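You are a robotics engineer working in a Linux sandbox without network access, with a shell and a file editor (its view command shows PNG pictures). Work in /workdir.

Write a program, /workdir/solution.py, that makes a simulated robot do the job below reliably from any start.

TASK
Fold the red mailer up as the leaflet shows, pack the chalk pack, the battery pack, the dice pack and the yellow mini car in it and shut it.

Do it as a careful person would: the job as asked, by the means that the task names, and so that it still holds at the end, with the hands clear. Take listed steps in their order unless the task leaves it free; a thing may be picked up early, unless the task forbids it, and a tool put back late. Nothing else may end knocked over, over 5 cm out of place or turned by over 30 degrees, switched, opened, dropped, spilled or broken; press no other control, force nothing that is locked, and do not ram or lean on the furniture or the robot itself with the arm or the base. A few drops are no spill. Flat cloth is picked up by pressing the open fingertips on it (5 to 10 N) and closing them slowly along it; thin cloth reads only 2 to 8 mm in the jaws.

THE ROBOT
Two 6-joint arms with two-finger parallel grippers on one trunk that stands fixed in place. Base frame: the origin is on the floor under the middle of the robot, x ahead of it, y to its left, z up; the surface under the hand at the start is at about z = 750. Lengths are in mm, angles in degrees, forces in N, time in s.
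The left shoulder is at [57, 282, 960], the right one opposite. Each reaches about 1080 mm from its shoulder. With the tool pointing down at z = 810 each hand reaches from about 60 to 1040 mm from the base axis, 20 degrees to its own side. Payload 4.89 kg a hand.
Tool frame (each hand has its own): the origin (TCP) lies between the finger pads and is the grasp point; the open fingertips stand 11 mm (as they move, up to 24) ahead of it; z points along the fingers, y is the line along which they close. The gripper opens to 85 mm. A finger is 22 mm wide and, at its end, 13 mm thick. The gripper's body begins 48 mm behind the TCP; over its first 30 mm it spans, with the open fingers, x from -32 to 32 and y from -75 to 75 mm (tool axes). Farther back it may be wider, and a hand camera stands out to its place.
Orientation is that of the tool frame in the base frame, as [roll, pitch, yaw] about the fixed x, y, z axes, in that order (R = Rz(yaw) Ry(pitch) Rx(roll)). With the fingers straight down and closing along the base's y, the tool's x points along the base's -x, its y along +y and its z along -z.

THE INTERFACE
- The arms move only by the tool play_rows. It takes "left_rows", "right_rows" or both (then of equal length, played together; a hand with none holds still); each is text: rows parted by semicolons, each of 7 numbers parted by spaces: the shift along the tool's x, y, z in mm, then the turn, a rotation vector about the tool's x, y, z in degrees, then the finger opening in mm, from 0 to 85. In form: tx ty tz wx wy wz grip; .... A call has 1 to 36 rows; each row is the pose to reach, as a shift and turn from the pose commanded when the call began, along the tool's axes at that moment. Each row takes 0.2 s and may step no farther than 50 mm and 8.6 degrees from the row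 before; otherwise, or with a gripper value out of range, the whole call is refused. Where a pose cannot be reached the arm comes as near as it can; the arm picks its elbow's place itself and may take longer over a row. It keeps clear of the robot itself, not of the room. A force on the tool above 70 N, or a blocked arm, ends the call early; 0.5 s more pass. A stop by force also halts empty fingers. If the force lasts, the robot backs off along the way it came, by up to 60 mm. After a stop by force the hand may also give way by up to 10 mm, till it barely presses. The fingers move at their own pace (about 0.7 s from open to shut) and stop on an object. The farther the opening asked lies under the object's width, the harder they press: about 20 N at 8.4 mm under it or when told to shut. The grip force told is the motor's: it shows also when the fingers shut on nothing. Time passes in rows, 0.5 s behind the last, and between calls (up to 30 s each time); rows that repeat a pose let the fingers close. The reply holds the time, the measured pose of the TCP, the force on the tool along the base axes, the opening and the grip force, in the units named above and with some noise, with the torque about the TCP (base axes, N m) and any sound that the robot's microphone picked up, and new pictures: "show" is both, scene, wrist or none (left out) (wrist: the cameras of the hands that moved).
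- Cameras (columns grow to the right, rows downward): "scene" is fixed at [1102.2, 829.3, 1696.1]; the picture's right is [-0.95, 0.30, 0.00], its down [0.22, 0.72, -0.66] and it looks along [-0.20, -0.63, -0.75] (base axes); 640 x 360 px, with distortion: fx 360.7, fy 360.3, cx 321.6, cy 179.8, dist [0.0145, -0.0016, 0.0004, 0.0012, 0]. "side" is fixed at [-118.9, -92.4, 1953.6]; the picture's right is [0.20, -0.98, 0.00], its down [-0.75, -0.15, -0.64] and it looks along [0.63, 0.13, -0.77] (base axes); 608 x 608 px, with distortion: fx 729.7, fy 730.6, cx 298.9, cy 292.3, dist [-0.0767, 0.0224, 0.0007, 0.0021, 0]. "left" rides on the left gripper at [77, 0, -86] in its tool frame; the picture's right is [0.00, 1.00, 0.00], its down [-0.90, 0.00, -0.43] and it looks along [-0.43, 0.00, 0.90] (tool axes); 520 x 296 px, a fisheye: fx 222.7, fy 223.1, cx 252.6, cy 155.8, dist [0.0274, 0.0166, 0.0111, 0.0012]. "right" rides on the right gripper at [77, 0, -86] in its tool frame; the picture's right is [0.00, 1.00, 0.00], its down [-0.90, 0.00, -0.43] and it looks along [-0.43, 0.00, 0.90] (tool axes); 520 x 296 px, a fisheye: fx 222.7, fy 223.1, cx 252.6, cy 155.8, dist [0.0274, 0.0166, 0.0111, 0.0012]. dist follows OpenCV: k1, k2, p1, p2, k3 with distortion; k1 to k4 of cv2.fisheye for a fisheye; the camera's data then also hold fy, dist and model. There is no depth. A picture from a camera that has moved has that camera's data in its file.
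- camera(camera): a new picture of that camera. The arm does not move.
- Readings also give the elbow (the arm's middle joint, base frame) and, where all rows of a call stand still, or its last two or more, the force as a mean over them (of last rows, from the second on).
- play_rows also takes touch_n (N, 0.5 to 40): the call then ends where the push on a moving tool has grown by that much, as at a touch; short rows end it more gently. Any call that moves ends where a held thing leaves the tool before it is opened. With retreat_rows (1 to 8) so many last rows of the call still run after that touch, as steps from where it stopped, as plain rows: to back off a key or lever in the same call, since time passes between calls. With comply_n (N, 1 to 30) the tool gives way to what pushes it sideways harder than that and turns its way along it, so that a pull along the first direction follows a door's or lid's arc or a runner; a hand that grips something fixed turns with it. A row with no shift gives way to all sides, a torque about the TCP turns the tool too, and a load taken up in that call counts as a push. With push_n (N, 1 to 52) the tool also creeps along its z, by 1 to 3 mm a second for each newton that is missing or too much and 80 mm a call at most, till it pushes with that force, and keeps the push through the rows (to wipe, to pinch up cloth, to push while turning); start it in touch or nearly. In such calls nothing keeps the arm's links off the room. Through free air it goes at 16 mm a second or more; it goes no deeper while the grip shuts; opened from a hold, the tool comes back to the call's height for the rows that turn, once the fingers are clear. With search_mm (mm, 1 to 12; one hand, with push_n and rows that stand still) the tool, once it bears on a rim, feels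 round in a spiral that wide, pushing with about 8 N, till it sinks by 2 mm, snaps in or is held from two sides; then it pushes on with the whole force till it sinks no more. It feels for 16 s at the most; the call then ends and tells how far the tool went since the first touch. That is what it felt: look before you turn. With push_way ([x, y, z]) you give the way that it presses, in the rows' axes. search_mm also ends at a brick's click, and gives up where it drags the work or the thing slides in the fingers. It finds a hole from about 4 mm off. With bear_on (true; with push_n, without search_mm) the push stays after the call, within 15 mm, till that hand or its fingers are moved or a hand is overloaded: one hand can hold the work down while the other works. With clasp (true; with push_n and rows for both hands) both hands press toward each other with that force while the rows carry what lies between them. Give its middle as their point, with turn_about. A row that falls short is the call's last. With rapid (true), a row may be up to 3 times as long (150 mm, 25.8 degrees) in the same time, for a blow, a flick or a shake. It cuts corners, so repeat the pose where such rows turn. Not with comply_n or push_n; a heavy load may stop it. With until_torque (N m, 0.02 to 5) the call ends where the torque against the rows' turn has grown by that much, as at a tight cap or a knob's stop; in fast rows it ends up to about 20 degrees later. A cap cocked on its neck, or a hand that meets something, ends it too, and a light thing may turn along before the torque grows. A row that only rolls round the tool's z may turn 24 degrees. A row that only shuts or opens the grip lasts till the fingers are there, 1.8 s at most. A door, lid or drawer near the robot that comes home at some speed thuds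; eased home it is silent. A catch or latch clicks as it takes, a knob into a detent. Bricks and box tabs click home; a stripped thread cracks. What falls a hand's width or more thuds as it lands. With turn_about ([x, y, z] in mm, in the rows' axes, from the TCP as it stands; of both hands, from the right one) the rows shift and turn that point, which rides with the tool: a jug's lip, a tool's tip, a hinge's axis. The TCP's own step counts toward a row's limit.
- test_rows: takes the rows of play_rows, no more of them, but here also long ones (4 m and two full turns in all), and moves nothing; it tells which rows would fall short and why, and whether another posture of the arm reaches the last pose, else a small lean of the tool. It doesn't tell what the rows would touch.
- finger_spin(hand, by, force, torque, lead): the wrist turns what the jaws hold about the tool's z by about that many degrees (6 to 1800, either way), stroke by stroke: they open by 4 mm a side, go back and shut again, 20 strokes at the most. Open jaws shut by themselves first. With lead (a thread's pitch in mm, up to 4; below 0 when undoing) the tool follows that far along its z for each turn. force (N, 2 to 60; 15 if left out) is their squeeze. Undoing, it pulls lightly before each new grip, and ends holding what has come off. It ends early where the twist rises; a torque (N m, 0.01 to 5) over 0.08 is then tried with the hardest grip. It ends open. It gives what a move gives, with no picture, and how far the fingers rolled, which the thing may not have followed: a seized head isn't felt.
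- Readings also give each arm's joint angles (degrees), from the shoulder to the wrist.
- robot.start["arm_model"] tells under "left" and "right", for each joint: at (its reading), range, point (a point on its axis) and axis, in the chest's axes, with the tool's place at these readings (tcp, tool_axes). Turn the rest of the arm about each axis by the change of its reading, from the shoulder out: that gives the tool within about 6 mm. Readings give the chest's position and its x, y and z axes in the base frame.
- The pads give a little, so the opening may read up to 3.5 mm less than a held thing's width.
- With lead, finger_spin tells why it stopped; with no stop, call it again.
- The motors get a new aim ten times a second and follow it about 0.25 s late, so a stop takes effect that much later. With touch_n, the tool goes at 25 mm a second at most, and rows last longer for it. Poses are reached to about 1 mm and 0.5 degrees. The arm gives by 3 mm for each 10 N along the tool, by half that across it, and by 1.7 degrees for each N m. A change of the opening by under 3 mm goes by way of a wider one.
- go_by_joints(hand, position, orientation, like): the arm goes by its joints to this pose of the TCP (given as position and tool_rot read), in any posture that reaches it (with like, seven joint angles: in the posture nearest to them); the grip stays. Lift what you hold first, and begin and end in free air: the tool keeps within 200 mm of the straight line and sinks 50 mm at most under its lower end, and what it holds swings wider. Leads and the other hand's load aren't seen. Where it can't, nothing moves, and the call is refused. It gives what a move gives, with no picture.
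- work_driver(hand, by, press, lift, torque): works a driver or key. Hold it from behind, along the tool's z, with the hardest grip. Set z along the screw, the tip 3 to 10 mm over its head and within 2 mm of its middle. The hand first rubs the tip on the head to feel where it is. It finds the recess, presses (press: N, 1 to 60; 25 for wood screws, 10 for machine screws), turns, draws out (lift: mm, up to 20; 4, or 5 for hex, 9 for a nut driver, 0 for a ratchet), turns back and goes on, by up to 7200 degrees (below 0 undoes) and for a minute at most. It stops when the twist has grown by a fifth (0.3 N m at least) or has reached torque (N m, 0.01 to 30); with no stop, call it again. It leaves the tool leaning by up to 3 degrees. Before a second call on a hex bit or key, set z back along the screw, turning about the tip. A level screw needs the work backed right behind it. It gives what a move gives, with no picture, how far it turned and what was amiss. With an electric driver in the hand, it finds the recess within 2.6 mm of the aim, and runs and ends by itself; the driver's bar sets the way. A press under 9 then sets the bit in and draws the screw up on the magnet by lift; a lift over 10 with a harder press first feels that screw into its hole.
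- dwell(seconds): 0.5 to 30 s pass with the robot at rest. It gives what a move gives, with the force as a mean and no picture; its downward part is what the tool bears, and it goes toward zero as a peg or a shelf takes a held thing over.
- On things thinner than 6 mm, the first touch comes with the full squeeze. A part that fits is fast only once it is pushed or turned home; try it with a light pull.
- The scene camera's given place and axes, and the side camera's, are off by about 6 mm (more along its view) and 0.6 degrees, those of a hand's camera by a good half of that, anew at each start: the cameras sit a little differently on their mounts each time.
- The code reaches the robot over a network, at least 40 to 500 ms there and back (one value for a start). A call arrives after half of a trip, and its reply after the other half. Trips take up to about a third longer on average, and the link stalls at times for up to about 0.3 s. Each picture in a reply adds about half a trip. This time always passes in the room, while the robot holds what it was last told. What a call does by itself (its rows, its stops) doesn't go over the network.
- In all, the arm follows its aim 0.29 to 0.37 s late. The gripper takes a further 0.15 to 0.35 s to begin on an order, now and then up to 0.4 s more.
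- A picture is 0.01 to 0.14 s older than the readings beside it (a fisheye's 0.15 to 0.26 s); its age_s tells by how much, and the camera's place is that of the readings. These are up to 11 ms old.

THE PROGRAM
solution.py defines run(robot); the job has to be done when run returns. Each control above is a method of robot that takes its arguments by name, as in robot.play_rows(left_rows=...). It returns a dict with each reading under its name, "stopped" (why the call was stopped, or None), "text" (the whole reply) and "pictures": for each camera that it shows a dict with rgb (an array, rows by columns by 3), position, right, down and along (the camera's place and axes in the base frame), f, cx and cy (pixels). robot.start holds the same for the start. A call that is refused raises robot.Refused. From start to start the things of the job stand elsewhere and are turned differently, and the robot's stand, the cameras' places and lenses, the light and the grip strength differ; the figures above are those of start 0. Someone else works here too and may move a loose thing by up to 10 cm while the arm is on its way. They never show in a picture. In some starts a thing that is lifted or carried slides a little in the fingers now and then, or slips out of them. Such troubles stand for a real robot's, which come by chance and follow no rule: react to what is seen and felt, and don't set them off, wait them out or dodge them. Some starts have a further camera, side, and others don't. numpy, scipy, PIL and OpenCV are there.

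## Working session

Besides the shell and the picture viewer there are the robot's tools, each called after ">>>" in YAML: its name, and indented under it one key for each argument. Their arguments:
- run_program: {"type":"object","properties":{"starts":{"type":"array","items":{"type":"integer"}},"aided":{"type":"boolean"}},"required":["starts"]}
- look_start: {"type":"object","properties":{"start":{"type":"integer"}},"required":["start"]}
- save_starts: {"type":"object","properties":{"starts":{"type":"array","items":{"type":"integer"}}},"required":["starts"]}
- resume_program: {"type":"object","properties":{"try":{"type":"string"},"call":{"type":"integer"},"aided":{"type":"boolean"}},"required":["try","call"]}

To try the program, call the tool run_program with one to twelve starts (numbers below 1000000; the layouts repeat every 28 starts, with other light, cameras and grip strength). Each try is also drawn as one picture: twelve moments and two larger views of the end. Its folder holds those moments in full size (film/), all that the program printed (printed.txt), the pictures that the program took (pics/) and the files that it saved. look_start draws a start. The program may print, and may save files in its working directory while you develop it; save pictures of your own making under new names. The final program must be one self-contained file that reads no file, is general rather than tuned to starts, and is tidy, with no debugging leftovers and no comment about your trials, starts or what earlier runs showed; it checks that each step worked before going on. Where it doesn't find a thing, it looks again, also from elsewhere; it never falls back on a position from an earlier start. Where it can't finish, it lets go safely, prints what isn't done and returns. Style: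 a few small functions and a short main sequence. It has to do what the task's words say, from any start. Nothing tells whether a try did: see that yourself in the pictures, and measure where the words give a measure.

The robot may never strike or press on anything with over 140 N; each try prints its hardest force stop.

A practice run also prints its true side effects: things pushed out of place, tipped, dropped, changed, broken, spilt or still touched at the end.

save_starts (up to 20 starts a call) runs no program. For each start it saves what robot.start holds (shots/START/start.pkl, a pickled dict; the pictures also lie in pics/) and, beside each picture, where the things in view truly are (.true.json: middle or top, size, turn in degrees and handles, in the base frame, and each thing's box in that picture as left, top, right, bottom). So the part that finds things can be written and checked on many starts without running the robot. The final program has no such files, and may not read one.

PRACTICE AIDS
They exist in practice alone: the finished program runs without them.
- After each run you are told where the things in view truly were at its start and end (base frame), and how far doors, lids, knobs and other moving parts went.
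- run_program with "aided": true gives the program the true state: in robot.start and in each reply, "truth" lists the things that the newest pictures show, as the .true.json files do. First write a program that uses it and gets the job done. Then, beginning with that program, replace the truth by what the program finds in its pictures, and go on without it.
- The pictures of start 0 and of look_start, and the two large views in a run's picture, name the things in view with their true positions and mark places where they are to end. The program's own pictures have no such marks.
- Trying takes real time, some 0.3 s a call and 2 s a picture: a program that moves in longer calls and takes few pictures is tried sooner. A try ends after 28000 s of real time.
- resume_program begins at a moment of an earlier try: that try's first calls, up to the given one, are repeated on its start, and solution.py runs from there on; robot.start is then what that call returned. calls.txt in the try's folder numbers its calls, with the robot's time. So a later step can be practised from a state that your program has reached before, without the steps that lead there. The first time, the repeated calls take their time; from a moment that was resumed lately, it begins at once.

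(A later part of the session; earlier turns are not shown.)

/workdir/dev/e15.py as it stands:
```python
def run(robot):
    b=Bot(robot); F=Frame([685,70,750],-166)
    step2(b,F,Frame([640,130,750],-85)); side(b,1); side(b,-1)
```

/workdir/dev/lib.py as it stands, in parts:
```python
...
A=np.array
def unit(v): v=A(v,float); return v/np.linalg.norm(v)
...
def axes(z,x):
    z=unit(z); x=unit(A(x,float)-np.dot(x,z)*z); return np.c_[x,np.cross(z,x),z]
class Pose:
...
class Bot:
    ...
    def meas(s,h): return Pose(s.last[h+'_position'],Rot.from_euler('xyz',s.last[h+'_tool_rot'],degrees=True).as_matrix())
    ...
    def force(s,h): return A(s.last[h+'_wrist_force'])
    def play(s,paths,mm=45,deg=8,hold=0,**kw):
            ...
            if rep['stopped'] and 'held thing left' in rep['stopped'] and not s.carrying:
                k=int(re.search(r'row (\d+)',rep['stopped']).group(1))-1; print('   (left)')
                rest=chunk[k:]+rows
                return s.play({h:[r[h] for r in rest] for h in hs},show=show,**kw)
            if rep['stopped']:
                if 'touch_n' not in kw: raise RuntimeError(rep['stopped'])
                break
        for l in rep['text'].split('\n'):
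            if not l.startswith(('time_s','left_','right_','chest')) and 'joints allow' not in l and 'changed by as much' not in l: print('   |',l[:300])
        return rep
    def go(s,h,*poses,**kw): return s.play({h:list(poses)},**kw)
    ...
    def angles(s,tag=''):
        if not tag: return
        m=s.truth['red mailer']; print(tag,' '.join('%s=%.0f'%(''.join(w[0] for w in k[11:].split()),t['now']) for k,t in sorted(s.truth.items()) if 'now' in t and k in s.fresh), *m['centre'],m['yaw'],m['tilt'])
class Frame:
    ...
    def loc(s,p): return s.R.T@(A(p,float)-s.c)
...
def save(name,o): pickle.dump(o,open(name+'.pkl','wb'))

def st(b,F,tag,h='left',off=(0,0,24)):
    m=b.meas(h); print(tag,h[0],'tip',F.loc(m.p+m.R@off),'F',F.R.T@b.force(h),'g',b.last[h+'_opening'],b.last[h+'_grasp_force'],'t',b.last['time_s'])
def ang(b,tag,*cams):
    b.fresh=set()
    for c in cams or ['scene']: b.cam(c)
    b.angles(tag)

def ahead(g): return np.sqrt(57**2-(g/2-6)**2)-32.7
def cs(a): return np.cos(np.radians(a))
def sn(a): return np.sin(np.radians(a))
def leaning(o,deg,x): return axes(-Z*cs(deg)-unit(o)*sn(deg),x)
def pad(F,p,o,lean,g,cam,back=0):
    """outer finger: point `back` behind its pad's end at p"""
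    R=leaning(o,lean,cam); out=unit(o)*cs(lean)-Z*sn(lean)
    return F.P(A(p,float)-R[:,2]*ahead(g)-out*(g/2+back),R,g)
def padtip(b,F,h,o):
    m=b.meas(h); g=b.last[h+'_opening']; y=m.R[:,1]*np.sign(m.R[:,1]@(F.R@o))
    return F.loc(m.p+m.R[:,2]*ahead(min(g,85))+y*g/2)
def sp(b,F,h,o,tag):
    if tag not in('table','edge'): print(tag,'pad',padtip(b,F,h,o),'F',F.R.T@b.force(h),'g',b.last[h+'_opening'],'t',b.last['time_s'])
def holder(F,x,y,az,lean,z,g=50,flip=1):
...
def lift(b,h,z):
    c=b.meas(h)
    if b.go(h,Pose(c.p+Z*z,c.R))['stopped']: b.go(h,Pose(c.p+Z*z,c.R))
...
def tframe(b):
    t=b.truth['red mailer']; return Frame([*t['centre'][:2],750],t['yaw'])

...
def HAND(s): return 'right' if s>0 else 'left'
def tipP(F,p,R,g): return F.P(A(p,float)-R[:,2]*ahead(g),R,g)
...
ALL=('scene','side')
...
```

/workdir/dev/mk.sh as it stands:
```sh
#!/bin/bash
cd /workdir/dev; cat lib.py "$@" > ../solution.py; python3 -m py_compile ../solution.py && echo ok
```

>>> run_program:
  starts: [19,1]
  aided: true

```text
start 19: the program ran to its end; ended at 145 s after 125 calls; force stops 0; side effects: mailer is still touched; picture: runs/029_start19/film.png
truly, at the start (base frame, mm): red mailer middle [685.0, 70.0, 751.0], turned -166.0 degrees; chalk pack middle [514.0, -242.0, 767.0], turned 52.0 degrees; red mailer inside top [686.0, 66.0, 753.0], turned -166.0 degrees; battery pack middle [456.0, -202.0, 767.0], turned 58.0 degrees; dice pack middle [399.0, -161.0, 768.0], turned 64.0 degrees; yellow mini car middle [571.0, -282.0, 769.0], turned 49.0 degrees; goods board middle [485.0, -222.0, 754.0], turned 55.0 degrees; red mailer right front ear middle [544.0, 123.0, 751.0], turned to -0.0 degrees (shut 90.0, open 0.0); red mailer right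 outer wall middle [556.0, 39.0, 751.0], turned to -0.0 degrees (shut 90.0, open 0.0); red mailer right wall top middle [524.0, 31.0, 751.0], turned to 0.0 degrees (shut 90.0, open 0.0); red mailer right inner wall middle [493.0, 24.0, 751.0], turned to 0.0 degrees (shut 90.0, open 0.0); red mailer right lid wing middle [615.0, -123.0, 751.0], turned to 0.0 degrees (shut 90.0, open 0.0); red mailer front wall middle [665.0, 154.0, 751.0], turned to 0.0 degrees (shut 90.0, open 0.0); red mailer right back ear middle [584.0, -41.0, 751.0], turned to 0.0 degrees (shut 90.0, open 0.0); red mailer back wall middle [706.0, -13.0, 751.0], turned to -0.0 degrees (shut 90.0, open 0.0); red mailer tuck flap middle [745.0, -174.0, 751.0], turned to -0.0 degrees (shut 90.0, open 0.0)
truly, at the end (base frame, mm): red mailer middle [688.0, 68.0, 751.0], turned -168.0 degrees; chalk pack middle [514.0, -242.0, 767.0], turned 52.0 degrees; red mailer inside top [689.0, 64.0, 753.0], turned -168.0 degrees; battery pack middle [456.0, -202.0, 767.0], turned 58.0 degrees; dice pack middle [399.0, -161.0, 768.0], turned 64.0 degrees; yellow mini car middle [571.0, -282.0, 769.0], turned 49.0 degrees; red mailer front wall middle [670.0, 151.0, 752.0], turned to 0.7 degrees (shut 90.0, open 0.0); red mailer back wall middle [706.0, -17.0, 751.0], turned to 0.0 degrees (shut 90.0, open 0.0); red mailer right outer wall middle [558.0, 39.0, 752.0], turned to 0.1 degrees (shut 90.0, open 0.0); red mailer left front ear middle [792.0, 177.0, 752.0], turned to -0.0 degrees (shut 90.0, open 0.0); red mailer right back ear middle [584.0, -42.0, 752.0], turned to 0.1 degrees (shut 90.0, open 0.0); red mailer right wall top middle [526.0, 32.0, 752.0], turned to -0.0 degrees (shut 90.0, open 0.0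); red mailer left outer wall middle [818.0, 96.0, 752.0], turned to 0.0 degrees (shut 90.0, open 0.0); red mailer right front ear middle [548.0, 124.0, 752.0], turned to 0.0 degrees (shut 90.0, open 0.0); red mailer right inner wall middle [494.0, 25.0, 752.0], turned to -0.0 degrees (shut 90.0, open 0.0); red mailer left wall top middle [850.0, 103.0, 752.0], turned to -0.0 degrees (shut 90.0, open 0.0)
truly, parts that move: red mailer right front ear turns from 90 (shut) to 0 (open) degrees: -0 at the start, -0 to -0 on the way, 0 at the end; red mailer right outer wall turns from 90 (shut) to 0 (open) degrees: -0 at the start, -0 to 0.1 on the way, 0.1 at the end; red mailer right wall top turns from 90 (shut) to 0 (open) degrees: 0 at the start, 0 to 0 on the way, -0 at the end; red mailer right inner wall turns from 90 (shut) to 0 (open) degrees: 0 at the start, 0 to 0 on the way, -0 at the end; red mailer right lid wing turns from 90 (shut) to 0 (open) degrees: 0 at the start, 0 to 0 on the way, 0 at the end; red mailer front wall turns from 90 (shut) to 0 (open) degrees: 0 at the start, 0 to 10.6 on the way, 0.7 at the end; red mailer right back ear turns from 90 (shut) to 0 (open) degrees: 0 at the start, 0 to 0.1 on the way, 0.1 at the end; red mailer back wall turns from 90 (shut) to 0 (open) degrees: -0 at the start, -0 to -0 on the way, 0 at the end
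hold r tip [40.8  9.5  6. ] F [ 4.9 -1.8 39.8] g 56.9 11.4 t 5.5

start 1: the program ran to its end; ended at 186 s after 130 calls; force stops 0; side effects: mailer is still touched; picture: runs/029_start1/film.png
truly, at the start (base frame, mm): red mailer middle [664.0, 185.0, 751.0], turned -135.0 degrees; chalk pack middle [592.0, -312.0, 767.0], turned -14.0 degrees; red mailer inside top [667.0, 182.0, 753.0], turned -135.0 degrees; battery pack middle [605.0, -243.0, 767.0], turned -7.0 degrees; dice pack middle [618.0, -174.0, 768.0], turned -1.0 degrees; yellow mini car middle [579.0, -380.0, 769.0], turned -17.0 degrees; goods board middle [599.0, -277.0, 754.0], turned -11.0 degrees; red mailer right outer wall middle [570.0, 91.0, 751.0], turned to -0.0 degrees (shut 90.0, open 0.0); red mailer right wall top middle [547.0, 67.0, 751.0], turned to 0.0 degrees (shut 90.0, open 0.0); red mailer right front ear middle [516.0, 156.0, 751.0], turned to -0.0 degrees (shut 90.0, open 0.0); red mailer right inner wall middle [524.0, 45.0, 751.0], turned to 0.0 degrees (shut 90.0, open 0.0); red mailer right back ear middle [636.0, 37.0, 751.0], turned to 0.0 degrees (shut 90.0, open 0.0); red mailer front wall middle [604.0, 245.0, 751.0], turned to -0.0 degrees (shut 90.0, open 0.0); red mailer back wall middle [725.0, 124.0, 751.0], turned to -0.0 degrees (shut 90.0, open 0.0); red mailer right lid wing middle [705.0, -17.0, 751.0], turned to 0.0 degrees (shut 90.0, open 0.0); red mailer lid middle [785.0, 64.0, 751.0], turned to -0.0 degrees (shut 90.0, open 0.0)
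truly, at the end (base frame, mm): red mailer middle [671.0, 183.0, 751.0], turned -137.0 degrees; chalk pack middle [592.0, -312.0, 767.0], turned -14.0 degrees; red mailer inside top [674.0, 180.0, 753.0], turned -137.0 degrees; battery pack middle [605.0, -243.0, 767.0], turned -7.0 degrees; dice pack middle [618.0, -174.0, 768.0], turned -1.0 degrees; yellow mini car middle [579.0, -380.0, 769.0], turned -17.0 degrees; red mailer front wall middle [613.0, 246.0, 752.0], turned to 0.9 degrees (shut 90.0, open 0.0); red mailer back wall middle [730.0, 119.0, 752.0], turned to 0.1 degrees (shut 90.0, open 0.0); red mailer left front ear middle [706.0, 330.0, 752.0], turned to 0.0 degrees (shut 90.0, open 0.0); red mailer right outer wall middle [573.0, 93.0, 752.0], turned to 0.4 degrees (shut 90.0, open 0.0); red mailer right back ear middle [637.0, 36.0, 752.0], turned to 0.1 degrees (shut 90.0, open 0.0); red mailer right wall top middle [549.0, 71.0, 752.0], turned to -0.0 degrees (shut 90.0, open 0.0); red mailer left outer wall middle [769.0, 273.0, 752.0], turned to 0.3 degrees (shut 90.0, open 0.0); red mailer right front ear middle [522.0, 161.0, 752.0], turned to 0.0 degrees (shut 90.0, open 0.0); red mailer left wall top middle [793.0, 295.0, 752.0], turned to -0.1 degrees (shut 90.0, open 0.0); red mailer right inner wall middle [525.0, 49.0, 752.0], turned to -0.0 degrees (shut 90.0, open 0.0)
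truly, parts that move: red mailer right outer wall turns from 90 (shut) to 0 (open) degrees: -0 at the start, -0 to 0.4 on the way, 0.4 at the end; red mailer right wall top turns from 90 (shut) to 0 (open) degrees: 0 at the start, 0 to 0 on the way, -0 at the end; red mailer right front ear turns from 90 (shut) to 0 (open) degrees: -0 at the start, -0 to -0 on the way, 0 at the end; red mailer right inner wall turns from 90 (shut) to 0 (open) degrees: 0 at the start, 0 to 0 on the way, -0 at the end; red mailer right back ear turns from 90 (shut) to 0 (open) degrees: 0 at the start, 0 to 0.1 on the way, 0.1 at the end; red mailer front wall turns from 90 (shut) to 0 (open) degrees: -0 at the start, -0 to 11.1 on the way, 0.9 at the end; red mailer back wall turns from 90 (shut) to 0 (open) degrees: -0 at the start, -0 to 0.1 on the way, 0.1 at the end; red mailer right lid wing turns from 90 (shut) to 0 (open) degrees: 0 at the start, 0 to 0 on the way, 0 at the end
hold r tip [35.7 11.6  7.3] F [ 6.4 -0.7 39.7] g 52.5 12.1 t 6.7
   (left)
   (left)
   (left)
   (left)
   (left)
```

```bash
cd /workdir; for d in runs/029*; do sort $d/log.txt; echo; done
```

```text
A (-5.3 -0.8|-0.3 0.2)(0.3 -1.0|6.1 2.2)(0.8 2.0|10.4 -1.1)(1.8 9.7|9.8 -2.5) fw=10.4
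A (-7.1 -2.2|1.0 2.9)(-0.7 -1.8|1.6 1.2)(0.3 0.4|3.8 -0.9)(0.8 7.3|5.9 -2.2) fw=8.7
A (-7.4 -1.6|-0.6 3.2)(-0.3 -1.0|2.1 0.8)(0.1 0.7|8.5 0.2)(0.9 7.7|5.6 -1.3) fw=9.1
B (-5.8 -2.2|-0.6 3.6)(-0.1 -4.2|6.6 5.7)(0.0 -3.6|11.4 3.4)(1.9 4.7|10.8 -1.5) fw=9.9
B (-7.3 -2.0|1.0 3.4)(-0.5 -4.1|2.1 5.2)(-0.2 -3.4|7.7 2.3)(1.2 4.2|4.6 -2.7) fw=9.3
B (-8.2 -1.9|-0.2 3.9)(-1.3 -3.7|3.0 5.0)(-1.1 -2.8|7.7 1.0)(0.4 5.4|7.7 -2.0) fw=10.0
C (-5.7 -2.5|0.8 3.6)(-1.0 -2.8|2.9 2.5)(-0.2 -0.9|9.1 -1.2)(0.5 6.6|6.9 -2.3) fw=10.5
C (-6.1 -1.9|-0.1 3.9)(-0.5 -3.0|3.4 2.7)(-0.1 -1.8|7.6 0.9)(1.5 5.9|8.4 -1.4) fw=10.1
C (-7.9 -0.7|0.5 4.1)(-0.6 -1.8|1.7 2.1)(0.1 -0.5|7.1 1.4)(1.3 7.7|8.3 -1.8) fw=10.2
D (-5.7 -2.1|0.4 2.9)(1.5 -2.8|14.7 5.0)(1.5 -2.0|13.1 0.7)(2.9 8.0|8.5 -2.1) fw=11.1
D (-5.9 -1.8|-0.8 4.2)(0.1 -3.0|15.8 4.8)(0.3 -1.6|12.9 1.2)(2.1 7.2|14.8 -1.2) fw=10.7
D (-8.8 -2.1|0.3 4.6)(-0.7 -2.6|10.2 2.7)(-0.4 -1.0|10.3 0.4)(0.9 7.8|11.5 -0.9) fw=10.2
E (-5.9 -2.5|-0.5 4.9)(-0.2 -2.2|3.5 1.0)(1.1 6.7|11.0 -1.1) fw=9.5
E (-6.4 -2.1|-0.2 4.5)(-0.5 -1.6|4.4 1.1)(1.7 8.7|10.1 -2.3) fw=11.1
E (-7.0 -2.0|0.6 2.4)(-0.7 -3.0|2.8 1.7)(1.0 5.8|6.6 -1.9) fw=9.8

A (-6.2 0.1|-0.8 5.0)(-0.5 -0.1|2.0 3.0)(0.1 0.8|5.0 -1.4)(1.1 9.1|7.1 -2.6) fw=9.1
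A (-6.5 0.2|-0.2 4.6)(0.6 0.2|1.3 3.0)(0.7 0.8|6.8 -1.0)(3.2 12.0|-0.5 0.3) fw=0.0
A (-7.9 -0.2|-0.4 4.4)(0.2 -0.0|6.6 1.6)(0.0 1.4|9.7 -0.3)(1.2 9.3|11.5 -2.2) fw=10.4
B (-5.7 -0.1|0.1 4.7)(-0.6 0.1|6.3 7.1)(-0.3 0.1|9.1 1.8)(0.3 7.7|7.7 -2.1) fw=8.5
B (-7.9 -0.0|-0.8 3.5)(-4.1 0.0|4.6 9.2)(0.1 -0.0|1.7 2.9)(0.0 8.6|-0.5 0.5) fw=0.3
B (-8.6 -0.0|0.2 4.3)(-4.6 -0.0|4.2 6.4)(-0.9 -0.0|1.6 2.6)(-0.7 5.8|-0.2 0.6) fw=0.9
C (-5.2 -0.0|0.0 4.8)(0.8 0.0|2.6 1.6)(1.1 1.8|6.8 -0.2)(1.7 9.0|5.6 -2.7) fw=8.9
C (-7.2 -0.2|-0.7 3.6)(0.1 0.0|0.8 2.2)(0.3 0.1|5.1 -0.2)(0.8 7.7|5.7 -1.5) fw=8.0
C (-8.4 0.0|-0.6 4.2)(-0.4 0.0|1.2 0.5)(-0.2 0.0|3.8 0.4)(0.2 6.7|5.7 -2.9) fw=7.4
D (-5.9 -0.1|-0.7 2.7)(0.8 -0.1|13.6 3.4)(1.2 0.6|11.7 -1.5)(2.8 9.4|13.2 -0.7) fw=10.5
D (-6.8 0.1|0.2 3.8)(0.5 -0.0|12.3 0.9)(0.8 1.7|9.2 -0.9)(1.9 9.6|10.0 -1.6) fw=10.1
D (-7.1 0.1|-0.6 3.3)(0.1 0.0|12.4 3.9)(0.3 0.6|10.0 -1.2)(1.1 8.6|9.6 -1.9) fw=9.1
E (-6.2 -0.2|0.5 2.6)(-0.4 0.0|0.8 3.1)(1.2 9.9|9.9 -2.0) fw=10.6
E (-7.3 -0.0|-0.1 2.1)(-1.5 -0.0|0.8 2.1)(1.9 10.4|-0.9 0.8) fw=0.2
E (-8.3 0.1|1.9 3.4)(-3.7 0.2|1.3 3.5)(-0.2 11.2|0.5 -0.1) fw=1.2
```

```bash
cd /workdir
cat >> dev/lib.py <<'E'

def pry(b,F,h,edge,o,r,cam,top,comp=4.2,grow=0):
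    edge=A(edge,float); o=unit(o); ow=F.R@o
    P=lambda p: pad(F,p,o,2.5,85,cam)
    b.go(h,P(edge+8*o+Z*70),P(edge+8*o+Z*15),P(edge+7*o+Z*4.5))
    b.go(h,b.cmd[h],hold=5,push_n=4,way=-Z); c=b.cmd[h]
    b.go(h,*[Pose(c.p-ow*k,c.R) for k in range(2,20,2)],touch_n=7); c=b.cmd[h]; e=padtip(b,F,h,o)
    at=lambda a,d: Pose(c.p+Z*(2+r*sn(a))-ow*(d+r*(1-cs(a))),c.R)
    b.go(h,Pose(c.p-ow*comp,c.R),Pose(c.p-ow*comp+Z,c.R),*[at(a,comp+grow*a) for a in np.linspace(100/r,top,2+int(top/6))]); print('edge %.1f z %.1f'%((e-edge)@o,e[2]),end=' '); sp(b,F,h,o,'nip')
    b.go(h,*[at(a,comp+grow*a) for a in np.arange(top,top*.4,-8)],at(top*.4,-15),at(top*.4,-25),P(edge+15*o+Z*(r*sn(top*.5)+25))); ang(b,'rest')
E
dev/mk.sh e15.py
```

```text
ok
```

>>> run_program:
  starts: [19]
  aided: true

```text
start 19: the program ran to its end; ended at 301 s after 155 calls; force stops 0; side effects: none; picture: runs/030_start19/film.png
truly, at the start (base frame, mm): red mailer middle [685.0, 70.0, 751.0], turned -166.0 degrees; chalk pack middle [514.0, -242.0, 767.0], turned 52.0 degrees; red mailer inside top [686.0, 66.0, 753.0], turned -166.0 degrees; battery pack middle [456.0, -202.0, 767.0], turned 58.0 degrees; dice pack middle [399.0, -161.0, 768.0], turned 64.0 degrees; yellow mini car middle [571.0, -282.0, 769.0], turned 49.0 degrees; goods board middle [485.0, -222.0, 754.0], turned 55.0 degrees; red mailer right front ear middle [544.0, 123.0, 751.0], turned to -0.0 degrees (shut 90.0, open 0.0); red mailer right outer wall middle [556.0, 39.0, 751.0], turned to -0.0 degrees (shut 90.0, open 0.0); red mailer right wall top middle [524.0, 31.0, 751.0], turned to 0.0 degrees (shut 90.0, open 0.0); red mailer right inner wall middle [493.0, 24.0, 751.0], turned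 to 0.0 degrees (shut 90.0, open 0.0); red mailer right lid wing middle [615.0, -123.0, 751.0], turned to 0.0 degrees (shut 90.0, open 0.0); red mailer front wall middle [665.0, 154.0, 751.0], turned to 0.0 degrees (shut 90.0, open 0.0); red mailer right back ear middle [584.0, -41.0, 751.0], turned to 0.0 degrees (shut 90.0, open 0.0); red mailer back wall middle [706.0, -13.0, 751.0], turned to -0.0 degrees (shut 90.0, open 0.0); red mailer tuck flap middle [745.0, -174.0, 751.0], turned to -0.0 degrees (shut 90.0, open 0.0)
truly, at the end (base frame, mm): red mailer middle [642.0, 131.0, 751.0], turned -83.0 degrees; chalk pack middle [514.0, -242.0, 767.0], turned 52.0 degrees; red mailer inside top [646.0, 131.0, 753.0], turned -83.0 degrees; battery pack middle [456.0, -202.0, 767.0], turned 58.0 degrees; dice pack middle [399.0, -161.0, 768.0], turned 64.0 degrees; yellow mini car middle [571.0, -282.0, 769.0], turned 49.0 degrees; red mailer left lid wing middle [706.0, 253.0, 863.0], turned to -0.0 degrees (shut 90.0, open 0.0); red mailer left wall top middle [630.0, 230.0, 812.0], turned to 72.8 degrees (shut 90.0, open 0.0); red mailer left outer wall middle [630.0, 234.0, 781.0], turned to 89.8 degrees (shut 90.0, open 0.0); red mailer left inner wall middle [631.0, 227.0, 783.0], turned to 106.2 degrees (shut 90.0, open 0.0); red mailer left front ear middle [596.0, 226.0, 782.0], turned to 89.5 degrees (shut 90.0, open 0.0); red mailer right inner wall middle [655.0, 14.0, 819.0], turned to 41.1 degrees (shut 90.0, open 0.0); red mailer right wall top middle [658.0, -10.0, 799.0], turned to 54.4 degrees (shut 90.0, open 0.0); red mailer right lid wing middle [732.0, 27.0, 863.0], turned to 1.1 degrees (shut 90.0, open 0.0); red mailer right front ear middle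 [619.0, 27.0, 782.0], turned to 88.4 degrees (shut 90.0, open 0.0); red mailer right outer wall middle [656.0, 8.0, 774.0], turned to 48.1 degrees (shut 90.0, open 0.0)
truly, parts that move: red mailer right front ear turns from 90 (shut) to 0 (open) degrees: -0 at the start, -61.8 to 153.4 on the way, 88.4 at the end; red mailer right outer wall turns from 90 (shut) to 0 (open) degrees: -0 at the start, -0 to 89.9 on the way, 48.1 at the end; red mailer right wall top turns from 90 (shut) to 0 (open) degrees: 0 at the start, 0 to 98 on the way, 54.4 at the end; red mailer right inner wall turns from 90 (shut) to 0 (open) degrees: 0 at the start, -0.3 to 74.2 on the way, 41.1 at the end; red mailer right lid wing turns from 90 (shut) to 0 (open) degrees: 0 at the start, 0 to 6.8 on the way, 1.1 at the end; red mailer front wall turns from 90 (shut) to 0 (open) degrees: 0 at the start, 0 to 155.8 on the way, 84.3 at the end; red mailer right back ear turns from 90 (shut) to 0 (open) degrees: 0 at the start, -70.5 to 149 on the way, 86.8 at the end; red mailer back wall turns from 90 (shut) to 0 (open) degrees: -0 at the start, -0 to 158.5 on the way, 87.1 at the end
0 130.0 751.0 -85.0 0
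edge 2.6 z 0.0 nip pad [206.1  -1.2  56. ] F [4.2 0.8 2.1] g 85.1 t 187.5
rest bw=85 fw=86 lbe=-40 lfe=-34 low=0 rbe=87 rfe=89 riw=-0 row=0 rwt=4 641.0 130.0 751.0 -85.0 0
top pad [104.6   0.4 110.2] F [ 1.3 -0.2  0.4] g 85.1 t 197.1
top bw=85 fw=86 lbe=-40 lfe=-34 low=0 lwt=-0 l=-16 riw=7 rlw=1 rwt=12 641.0 131.0 751.0 -85.0 0
rest bw=85 fw=86 lbe=-40 lfe=-34 llw=-0 low=0 lwt=-0 riw=1 rlw=1 rwt=6 641.0 131.0 751.0 -85.0 0
a r tip [91.9 -0.5 17.6] F [-5.1 -3.8 18.9] g 25.1 9.6 t 207.9
a bw=86 fw=86 lbe=-40 lfe=-34 low=0 rbe=90 rfe=90 riw=61 row=90 rwt=98 642.0 131.0 751.0 -85.0 0
b r tip [92.7 -0.2 17.4] F [-13.9  -2.7  15.9] g 24.0 16.5 t 211.0
b bw=86 fw=86 lbe=-40 lfe=-34 low=0 rbe=89 rfe=89 riw=65 row=89 rwt=96 642.0 131.0 751.0 -85.0 0
c r tip [93.4 -0.  17.5] F [-20.4  -2.3  18.4] g 23.3 16.3 t 213.2
c bw=86 fw=86 lbe=-40 lfe=-34 low=0 rbe=89 rfe=89 riw=67 row=89 rwt=95 642.0 130.0 751.0 -85.0 0
r5 bw=86 fw=86 lbe=-40 lfe=-34 llw=-0 low=0 lwt=-0 l=-16 riw=42 rlw=1 642.0 130.0 751.0 -85.0 0
free lfe=-34 liw=-0 llw=-0 lwt=-0 rbe=87 rfe=88 riw=42 rlw=1 row=50 rwt=55 641.0 131.0 751.0 -85.0 0
hold r tip [ 55.9 -13.6   4.2] F [  5.1 -10.4  39.3] g 0.0 10.6 t 230.3
ear l tip [-77.9 -30.6   9.8] F [-2.5  1.5  3.5] g 0.2 15.8 t 237.0
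rest bw=86 fw=83 liw=-0 l=-16 rbe=87 rfe=88 riw=41 rlw=1 row=49 rwt=55 643.0 131.0 751.0 -85.0 0
ear l tip [-78.9  26.2   9.8] F [-2.8 -0.5  2.2] g 0.2 15.9 t 251.5
rest bw=87 fw=83 liw=-0 llw=-0 rbe=87 rfe=88 riw=41 rlw=1 row=48 rwt=55 641.0 131.0 751.0 -84.0 0
edge 3.9 z -3.1 nip pad [-206.    -1.2   55. ] F [-3.1  1.4  0.6] g 85.2 t 268.3
rest bw=87 fw=83 liw=0 low=-0 lwt=6 rbe=87 rfe=88 riw=41 row=48 rwt=55 642.0 132.0 751.0 -84.0 0
top pad [-104.4   -0.8  108.5] F [-0.8 -0.6  0. ] g 85.2 t 278.0
top bw=87 fw=83 liw=7 llw=-0 lwt=15 rbe=87 rfe=88 riw=41 row=48 rwt=55 642.0 132.0 751.0 -84.0 0
rest bw=87 fw=83 liw=1 llw=-0 lwt=8 rbe=87 rfe=88 riw=41 row=48 rwt=55 642.0 132.0 751.0 -84.0 0
a l tip [-92.9   1.1  13.2] F [ 0.1 -1.  13. ] g 23.8 7.2 t 288.8
a fw=84 lbe=89 lfe=89 liw=72 low=89 lwt=91 rbe=87 rfe=88 riw=41 row=48 642.0 132.0 751.0 -83.0 0
b l tip [-100.     1.1   12.9] F [-0.7 -0.7 10.8] g 9.7 16.8 t 291.9
b fw=84 lbe=90 lfe=90 liw=108 low=90 lwt=72 rbe=87 rfe=88 riw=41 row=48 642.0 132.0 751.0 -83.0 0
r5 bw=87 fw=84 llw=-0 l=-16 rbe=87 rfe=88 riw=41 rlw=1 row=48 rwt=55 642.0 132.0 751.0 -83.0 0
free lfe=90 liw=106 llw=-0 low=90 lwt=73 rfe=88 riw=41 rlw=1 row=48 rwt=54 642.0 131.0 751.0 -83.0 0
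```

```bash
cd /workdir; head -n 34 runs/030*/printed.txt
```

```text
hold r tip [40.8  9.7  6.2] F [ 3.6 -0.7 41.5] g 56.1 11.4 t 5.5
edge -0.2 z -0.0 nip pad [ -40.2 -105.9   29.6] F [-0.5 -7.7 -1.3] g 85.6 t 15.3
rest bw=0 fw=10 lfe=-0 low=0 l=-0 rbe=0 rfe=0 riw=-0 row=0 rwt=-0 686.0 70.0 751.0 -167.0 0
top pad [-39.2 -54.3  45.7] F [ 0.3 -4.4  2.6] g 85.9 t 24.9
top bw=0 fw=93 lfe=-0 low=0 lwt=-0 rbe=0 rfe=0 riw=-0 row=0 rwt=-0 686.0 70.0 751.0 -167.0 0
rest bw=0 fw=46 lfe=-0 low=0 l=-0 rbe=0 rfe=0 riw=-0 row=0 rwt=-0 686.0 70.0 751.0 -167.0 0
   (left)
free bw=0 fw=46 lfe=-0 low=0 lwt=0 rbe=0 rfe=0 rlw=0 row=0 rwt=-0 686.0 69.0 751.0 -167.0 0
hold l tip [ 31.7 -32.2   9.2] F [ 4.8  1.3 41.9] g 54.0 8.8 t 38.7
edge 2.7 z -0.0 nip pad [119.5 191.4  73.5] F [0.6 6.4 1.3] g 85.4 t 47.6
rest bw=0 fw=46 lfe=-0 l=1 rbe=0 rfe=0 rlw=1 row=0 rwt=-0 tf=0 686.0 69.0 751.0 -167.0 0
top pad [118.3 127.6 126. ] F [ 0.2  1.3 -1. ] g 85.2 t 57.2
top bw=52 fw=46 lfe=-0 l=13 rbe=0 rfe=0 rlw=4 row=0 rwt=-0 tf=0 686.0 70.0 751.0 -167.0 0
rest bw=20 fw=46 lfe=-0 l=3 rbe=0 rfe=0 rlw=1 row=0 rwt=-0 tf=0 686.0 70.0 751.0 -167.0 0
over pad [66.6 27.2 22.8] F [ 4.8 18.  27.4] g 0.1 t 69.2
over bw=149 fw=46 l=-22 rbe=-33 rfe=0 riw=-0 rlw=1 row=0 rwt=-0 tf=-1 686.0 70.0 751.0 -167.0 0
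rest bw=93 fw=46 lfe=-0 l=-16 rbe=-40 rfe=0 rlw=1 row=0 rwt=-0 tf=-1 686.0 70.0 751.0 -167.0 0
   (left)
free bw=93 fw=46 lfe=-0 l=-16 rbe=-40 rfe=0 rlw=1 row=0 rwt=-0 tf=-1 686.0 71.0 751.0 -167.0 0
pinch 2.9 15.2 [-0.7  0.5  0.4]
dragged bw=89 fw=45 lfe=-0 liw=-0 llw=0 low=0 lwt=-0 l=-16 rfe=0 row=0 639.0 129.0 751.0 -85.0 0
hold l tip [-51.8  20.1   2.9] F [ -2.2 -10.6  40.7] g 0.2 15.8 t 119.4
over pad [ 44.9 -26.9  23.9] F [  0.3 -11.6  18.1] g 0.1 t 126.8
over bw=86 fw=148 lbe=-40 lfe=-28 llw=-0 low=0 lwt=-0 l=-16 rfe=-28 row=0 640.0 129.0 751.0 -85.0 0
rest bw=86 fw=93 lbe=-40 lfe=-34 liw=-0 llw=-0 low=0 lwt=-0 l=-16 rfe=-34 641.0 129.0 751.0 -85.0 0
free bw=86 fw=93 lbe=-40 lfe=-34 llw=-0 low=0 lwt=-0 l=-16 rfe=-34 tf=-1 640.0 130.0 751.0 -85.0 0
hold l tip [-55.8 -12.    3.8] F [ -1.4 -10.6  41.1] g 0.2 9.9 t 149.3
ear r tip [ 78.3 -28.5  13.8] F [1.2 0.7 0. ] g 0.1 15.8 t 156.5
rest bw=86 fw=86 lbe=-40 lfe=-34 liw=-0 llw=-0 low=0 lwt=-0 l=-16 riw=-0 640.0 130.0 751.0 -85.0 0
ear r tip [77.3 29.3 14.8] F [ 0.8 -0.5  1.3] g 0.1 15.1 t 170.0
rest bw=86 fw=86 lbe=-40 lfe=-34 llw=-0 low=0 lwt=-0 l=-16 riw=-0 rlw=1 641.0 130.0 751.0 -85.0 0
edge 2.6 z 0.0 nip pad [206.1  -1.2  56. ] F [4.2 0.8 2.1] g 85.1 t 187.5
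rest bw=85 fw=86 lbe=-40 lfe=-34 low=0 rbe=87 rfe=89 riw=-0 row=0 rwt=4 641.0 130.0 751.0 -85.0 0
top pad [104.6   0.4 110.2] F [ 1.3 -0.2  0.4] g 85.1 t 197.1
```

```bash
cd /workdir; ls runs/030_start19/pics/*.png | xargs -n1 basename | tr '\n' ' '; python3 -c "
from PIL import Image
import glob
a=Image.open(sorted(glob.glob('runs/030_start19/pics/*_left.png'))[-1]); b=Image.open(sorted(glob.glob('runs/030_start19/pics/*_side.png'))[-1]).crop((180,180,400,330))
im=Image.new('RGB',(1100,1350)); im.paste(a.resize((1040,592),Image.LANCZOS),(0,0)); im.paste(b.resize((1100,750),Image.LANCZOS),(0,600)); im.save('pics/t.png')"
```

```text
000_left.png 000_right.png 000_scene.png 000_side.png 011_scene.png 016_scene.png 018_scene.png 022_scene.png 032_scene.png 037_scene.png 039_scene.png 044_scene.png 048_scene.png 054_scene.png 055_side.png 063_scene.png 064_side.png 072_scene.png 076_scene.png 079_scene.png 080_side.png 087_right.png 088_scene.png 089_side.png 094_right.png 095_scene.png 096_side.png 103_scene.png 107_scene.png 109_scene.png 112_scene.png 113_side.png 115_scene.png 116_side.png 118_scene.png 119_side.png 123_right.png 124_scene.png 125_side.png 129_scene.png 130_side.png 137_left.png 138_scene.png 139_side.png 144_left.png 145_scene.png 146_side.png 152_scene.png 156_scene.png 158_scene.png 161_scene.png 162_side.png 164_scene.png 165_side.png 168_left.png 169_scene.png 170_side.png 174_scene.png 175_side.png 
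```

View /workdir/pics/t.png

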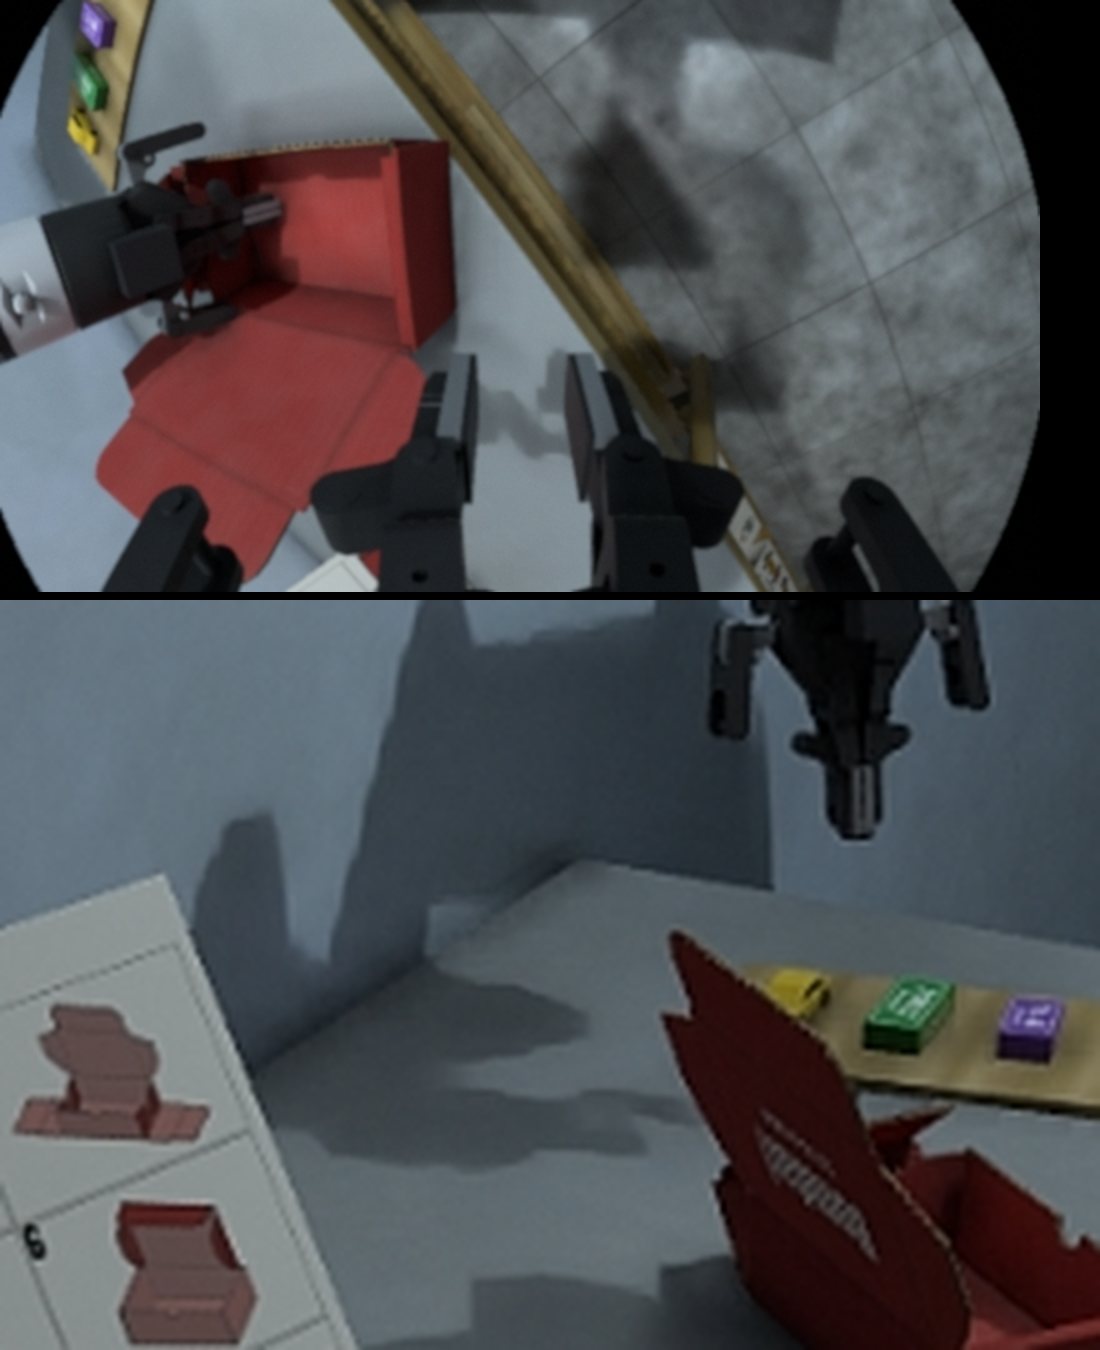

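```bash
cd /workdir; cat > dev/e17.py <<'E'
def run(robot):
    b=Bot(robot); F=tframe(b); h='right'
    b.go('left',Pose([400,400,1060],axes(-Z,-X)))
    for name,cam,gs,ls in (('y',Y,(0,35,85),(0,20,35,45,52,60,66)),('-x',-X,(0,85),(20,45,60,68)),('cam',X,(0,),(35,45,55,62))):
        for g in gs:
            s=''
            b.go(h,tipP(F,[-30,0,150],leaning(X,0,cam),g))
            for l in ls:
                R=leaning(X,l,cam); z0=(g/2+13)*sn(l)*(name=='y')+(14 if l<40 else 45)
                b.go(h,tipP(F,[-30,0,z0+10],R,g),tipP(F,[-30,0,z0],R,g))
                r=b.go(h,*[tipP(F,[-30,0,z],R,g) for z in np.arange(z0-3,-4,-3)],touch_n=3)
                m=b.meas(h); f=b.force(h); t=F.R.T@b.last[h+'_wrist_torque']
                s+=' %d:%.1f'%(l,F.loc(m.p+m.R[:,2]*ahead(g))[2]-2.7); lift(b,h,30)
            print(name,g,s)
E
dev/mk.sh e17.py
```

```text
ok
```

>>> run_program:
  starts: [19]
  aided: true

```text
start 19: the program crashed; ended at 138 s after 78 calls; force stops 0; side effects: none; picture: runs/031_start19/film.png
truly, at the start (base frame, mm): red mailer middle [685.0, 70.0, 751.0], turned -166.0 degrees; chalk pack middle [514.0, -242.0, 767.0], turned 52.0 degrees; red mailer inside top [686.0, 66.0, 753.0], turned -166.0 degrees; battery pack middle [456.0, -202.0, 767.0], turned 58.0 degrees; dice pack middle [399.0, -161.0, 768.0], turned 64.0 degrees; yellow mini car middle [571.0, -282.0, 769.0], turned 49.0 degrees; goods board middle [485.0, -222.0, 754.0], turned 55.0 degrees; red mailer right front ear middle [544.0, 123.0, 751.0], turned to -0.0 degrees (shut 90.0, open 0.0); red mailer right outer wall middle [556.0, 39.0, 751.0], turned to -0.0 degrees (shut 90.0, open 0.0); red mailer right wall top middle [524.0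, 31.0, 751.0], turned to 0.0 degrees (shut 90.0, open 0.0); red mailer right inner wall middle [493.0, 24.0, 751.0], turned to 0.0 degrees (shut 90.0, open 0.0); red mailer right lid wing middle [615.0, -123.0, 751.0], turned to 0.0 degrees (shut 90.0, open 0.0); red mailer front wall middle [665.0, 154.0, 751.0], turned to 0.0 degrees (shut 90.0, open 0.0); red mailer right back ear middle [584.0, -41.0, 751.0], turned to 0.0 degrees (shut 90.0, open 0.0); red mailer back wall middle [706.0, -13.0, 751.0], turned to -0.0 degrees (shut 90.0, open 0.0); red mailer tuck flap middle [745.0, -174.0, 751.0], turned to -0.0 degrees (shut 90.0, open 0.0)
truly, at the end (base frame, mm): red mailer middle [689.0, 72.0, 752.0], turned -166.0 degrees; chalk pack middle [514.0, -242.0, 767.0], turned 52.0 degrees; red mailer inside top [690.0, 68.0, 753.0], turned -166.0 degrees; battery pack middle [456.0, -202.0, 767.0], turned 58.0 degrees; dice pack middle [399.0, -161.0, 768.0], turned 64.0 degrees; yellow mini car middle [571.0, -282.0, 769.0], turned 49.0 degrees; red mailer back wall middle [710.0, -12.0, 752.0], turned to 0.0 degrees (shut 90.0, open 0.0); red mailer front wall middle [669.0, 156.0, 752.0], turned to 0.0 degrees (shut 90.0, open 0.0); red mailer left outer wall middle [819.0, 103.0, 752.0], turned to 0.0 degrees (shut 90.0, open 0.0); red mailer right outer wall middle [560.0, 41.0, 752.0], turned to 0.0 degrees (shut 90.0, open 0.0); red mailer left back ear middle [831.0, 19.0, 752.0], turned to 0.0 degrees (shut 90.0, open 0.0); red mailer left front ear middle [791.0, 184.0, 752.0], turned to -0.0 degrees (shut 90.0, open 0.0); red mailer right back ear middle [588.0, -39.0, 752.0], turned to 0.0 degrees (shut 90.0, open 0.0); red mailer right front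 ear middle [548.0, 125.0, 752.0], turned to 0.0 degrees (shut 90.0, open 0.0); red mailer left wall top middle [851.0, 111.0, 752.0], turned to -0.0 degrees (shut 90.0, open 0.0); red mailer lid middle [729.0, -94.0, 752.0], turned to -0.0 degrees (shut 90.0, open 0.0)
truly, parts that move: red mailer right front ear turns from 90 (shut) to 0 (open) degrees: -0 at the start, -0 to -0 on the way, 0 at the end; red mailer right outer wall turns from 90 (shut) to 0 (open) degrees: -0 at the start, -0 to -0 on the way, 0 at the end; red mailer right wall top turns from 90 (shut) to 0 (open) degrees: 0 at the start, 0 to 0 on the way, -0 at the end; red mailer right inner wall turns from 90 (shut) to 0 (open) degrees: 0 at the start, 0 to 0 on the way, 0 at the end; red mailer right lid wing turns from 90 (shut) to 0 (open) degrees: 0 at the start, 0 to 0 on the way, 0 at the end; red mailer front wall turns from 90 (shut) to 0 (open) degrees: 0 at the start, 0 to 0 on the way, 0 at the end; red mailer right back ear turns from 90 (shut) to 0 (open) degrees: 0 at the start, 0 to 0 on the way, 0 at the end; red mailer back wall turns from 90 (shut) to 0 (open) degrees: -0 at the start, -0 to -0 on the way, 0 at the end
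 3
   | hardest press of base, trunk or arm so far: 78 N
   | stops so far: 3
   | hardest press of base, trunk or arm so far: 78 N
   | stops so far: 3
   | hardest press of base, trunk or arm so far: 78 N
   | stops so far: 3
   | the right forearm leant on something, up to 78 N
   | hardest press of base, trunk or arm so far: 78 N
   | stops so far: 4
   | stopped in row 16 (right hand): the arm was blocked (forearm on something outside); the commanded pose is now the measured one
   | hardest press of base, trunk or arm so far: 78 N
   | stops so far: 4
y 85  0:-0.2 20:17.2 35:29.5 45:37.1 52:41.5 60:46.0 66:68.7
   | hardest press of base, trunk or arm so far: 78 N
   | stops so far: 4
   | hardest press of base, trunk or arm so far: 78 N
   | stops so far: 4
   | hardest press of base, trunk or arm so far: 78 N
   | stops so far: 4
   | hardest press of base, trunk or arm so far: 78 N
   | stops so far: 4
   | hardest press of base, trunk or arm so far: 78 N
   | stops so far: 4
   | hardest press of base, trunk or arm so far: 78 N
   | stops so far: 4
   | hardest press of base, trunk or arm so far: 78 N
   | stops so far: 4
   | hardest press of base, trunk or arm so far: 78 N
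   | stops so far: 4
   | the right forearm leant on something, up to 78 N
   | hardest press of base, trunk or arm so far: 78 N
   | stops so far: 5
   | stopped in row 11 (right hand): the arm was blocked (forearm on something outside); the commanded pose is now the measured one
   | the right forearm leant on something, up to 10 N
   | hardest press of base, trunk or arm so far: 78 N
   | stops so far: 5
Traceback (most recent call last):
  File "solution.py", line 283, in run
    b.go(h,tipP(F,[-30,0,z0+10],R,g),tipP(F,[-30,0,z0],R,g))
    ~~~~^^^^^^^^^^^^^^^^^^^^^^^^^^^^^^^^^^^^^^^^^^^^^^^^^^^^
  File "solution.py", line 68, in go
    def go(s,h,*poses,**kw): return s.play({h:list(poses)},**kw)
                                    ~~~~~~^^^^^^^^^^^^^^^^^^^^^^
  File "solution.py", line 63, in play
    if 'touch_n' not in kw: raise RuntimeError(rep['stopped'])
                            ^^^^^^^^^^^^^^^^^^^^^^^^^^^^^^^^^^
RuntimeError: stopped in row 2 (right hand): the arm was blocked (forearm on something outside); the commanded pose is now the measured one
```

```bash
cd /workdir; grep -v '|' runs/031*/printed.txt | head; grep 'stopped' runs/031*/printed.txt | sort | uniq -c | cut -c1-170 | head; python3 - <<'E'
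import pickle
d=pickle.load(open('/workdir/shots/19/start.pkl','rb'))
print(d['arm_model']['right']); print(d['arm_model']['left'])
E
```

```text
y 0  0:-0.1 20:2.5 35:4.6 45:6.6 52:8.6 60:22.4 66:53.4
y 35  0:0.2 20:9.2 35:15.3 45:19.2 52:21.6 60:29.2 66:54.3
y 85  0:-0.2 20:17.2 35:29.5 45:37.1 52:41.5 60:46.0 66:68.7
Traceback (most recent call last):
  File "solution.py", line 283, in run
    b.go(h,tipP(F,[-30,0,z0+10],R,g),tipP(F,[-30,0,z0],R,g))
{'at': [-2.3, -4.01, 0.0, 109.75, 105.74, 90.0, -2.3], 'range': [[-170.0, 170.0], [-95.0, 112.0], [0.0, 0.0], [2.0, 164.0], [-66.0, 273.0], [-170.0, 170.0], [-175.0, 175.0]], 'point': [[60.0, -420.0, 0.0], [65.6, -282.1, 0.0], [65.6, -282.1, 0.0], [30.6, -411.8, 424.0], [407.6, -427.0, 317.6], [412.7, -300.1, 317.6], [512.6, -304.1, 217.6]], 'axis': [[0.0, 0.0, 1.0], [0.0402, 0.9992, 0.0], [0.0, 0.0, 0.0], [0.0402, 0.9992, 0.0], [-0.0402, -0.9992, 0.0], [-0.9992, 0.0402, 0.0], [0.0, 0.0, -1.0]], 'slides': [False, False, False, False, False, False, False], 'tcp': [512.6, -304.1, 75.6], 'tool_axes': [[-1.0, 0.0, 0.0], [0.0, 1.0, 0.0], [0.0, 0.0, -1.0]]}
{'at': [20.24, 11.64, 0.0, 86.19, 97.84, 90.0, 20.24], 'range': [[-170.0, 170.0], [-95.0, 112.0], [0.0, 0.0], [2.0, 164.0], [-66.0, 273.0], [-170.0, 170.0], [-175.0, 175.0]], 'point': [[60.0, 420.0, 0.0], [12.3, 290.5, 0.0], [12.3, 290.5, 0.0], [138.1, 383.8, 416.3], [502.4, 249.4, 362.8], [458.5, 130.3, 362.8], [552.3, 95.7, 262.8]], 'axis': [[0.0, 0.0, -1.0], [0.3459, 0.9383, 0.0], [0.0, 0.0, 0.0], [0.3459, 0.9383, 0.0], [-0.3459, -0.9383, 0.0], [0.9383, -0.3459, 0.0], [0.0, 0.0001, 1.0]], 'slides': [False, False, False, False, False, False, False], 'tcp': [552.3, 95.7, 120.8], 'tool_axes': [[-1.0, 0.0, 0.0], [0.0, 1.0, -0.0001], [0.0, -0.0001, -1.0]]}
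```

```bash
cd /workdir
cat >> dev/lib.py <<'E'

def roll(b,F,s):
    h=HAND(s); o=s*X
    M=lambda x,z,l,g: tipP(F,[s*x,0,z],leaning(o,l,-Y),g)
    b.go(h,M(260,110,45,35),M(225,45,45,35),M(165,75,45,35),M(125,80,45,35),mm=20)
    b.go(h,M(100,68,42,35),M(92,55,38,35),M(90,40,20,35),M(88,22,5,36),M(88,6,0,36),mm=8); st(b,F,'a',h); ang(b,'a',*ALL)
    b.go(h,*[M(105.5-g/2,6+(36-g)*.15,0,g) for g in range(33,8,-3)],M(100,10,0,0),hold=6); st(b,F,'b',h); ang(b,'b',*ALL)
    b.go(h,M(100,8,0,0),M(100,6,0,0),M(100,4,0,0),hold=2); st(b,F,'c',h); ang(b,'c',*ALL)
    b.go(h,M(100,5,0,25),hold=3); b.go(h,M(100,72,0,25)); b.go(h,M(100,72,0,0),hold=3); b.go(h,M(100,65,0,0))
    b.go(h,b.cmd[h],hold=8,push_n=15); st(b,F,'top',h)
    b.go(h,M(100,100,0,0),M(200,150,20,25)); ang(b,'r5',h,*ALL)
E
sed -i "s/if not l.startswith(('time_s','left_','right_','chest')) and/if not l.startswith(('time_s','left_','right_','chest','stops so','hardest')) and/" dev/lib.py
sed -i "s/^    if tag not in('table','edge'):/    if tag not in('table','edge','top','over'):/; s/^        if not tag: return/        if tag in('','top','rest','over'): return/" dev/lib.py
dev/mk.sh e15.py
```

```text
ok
```

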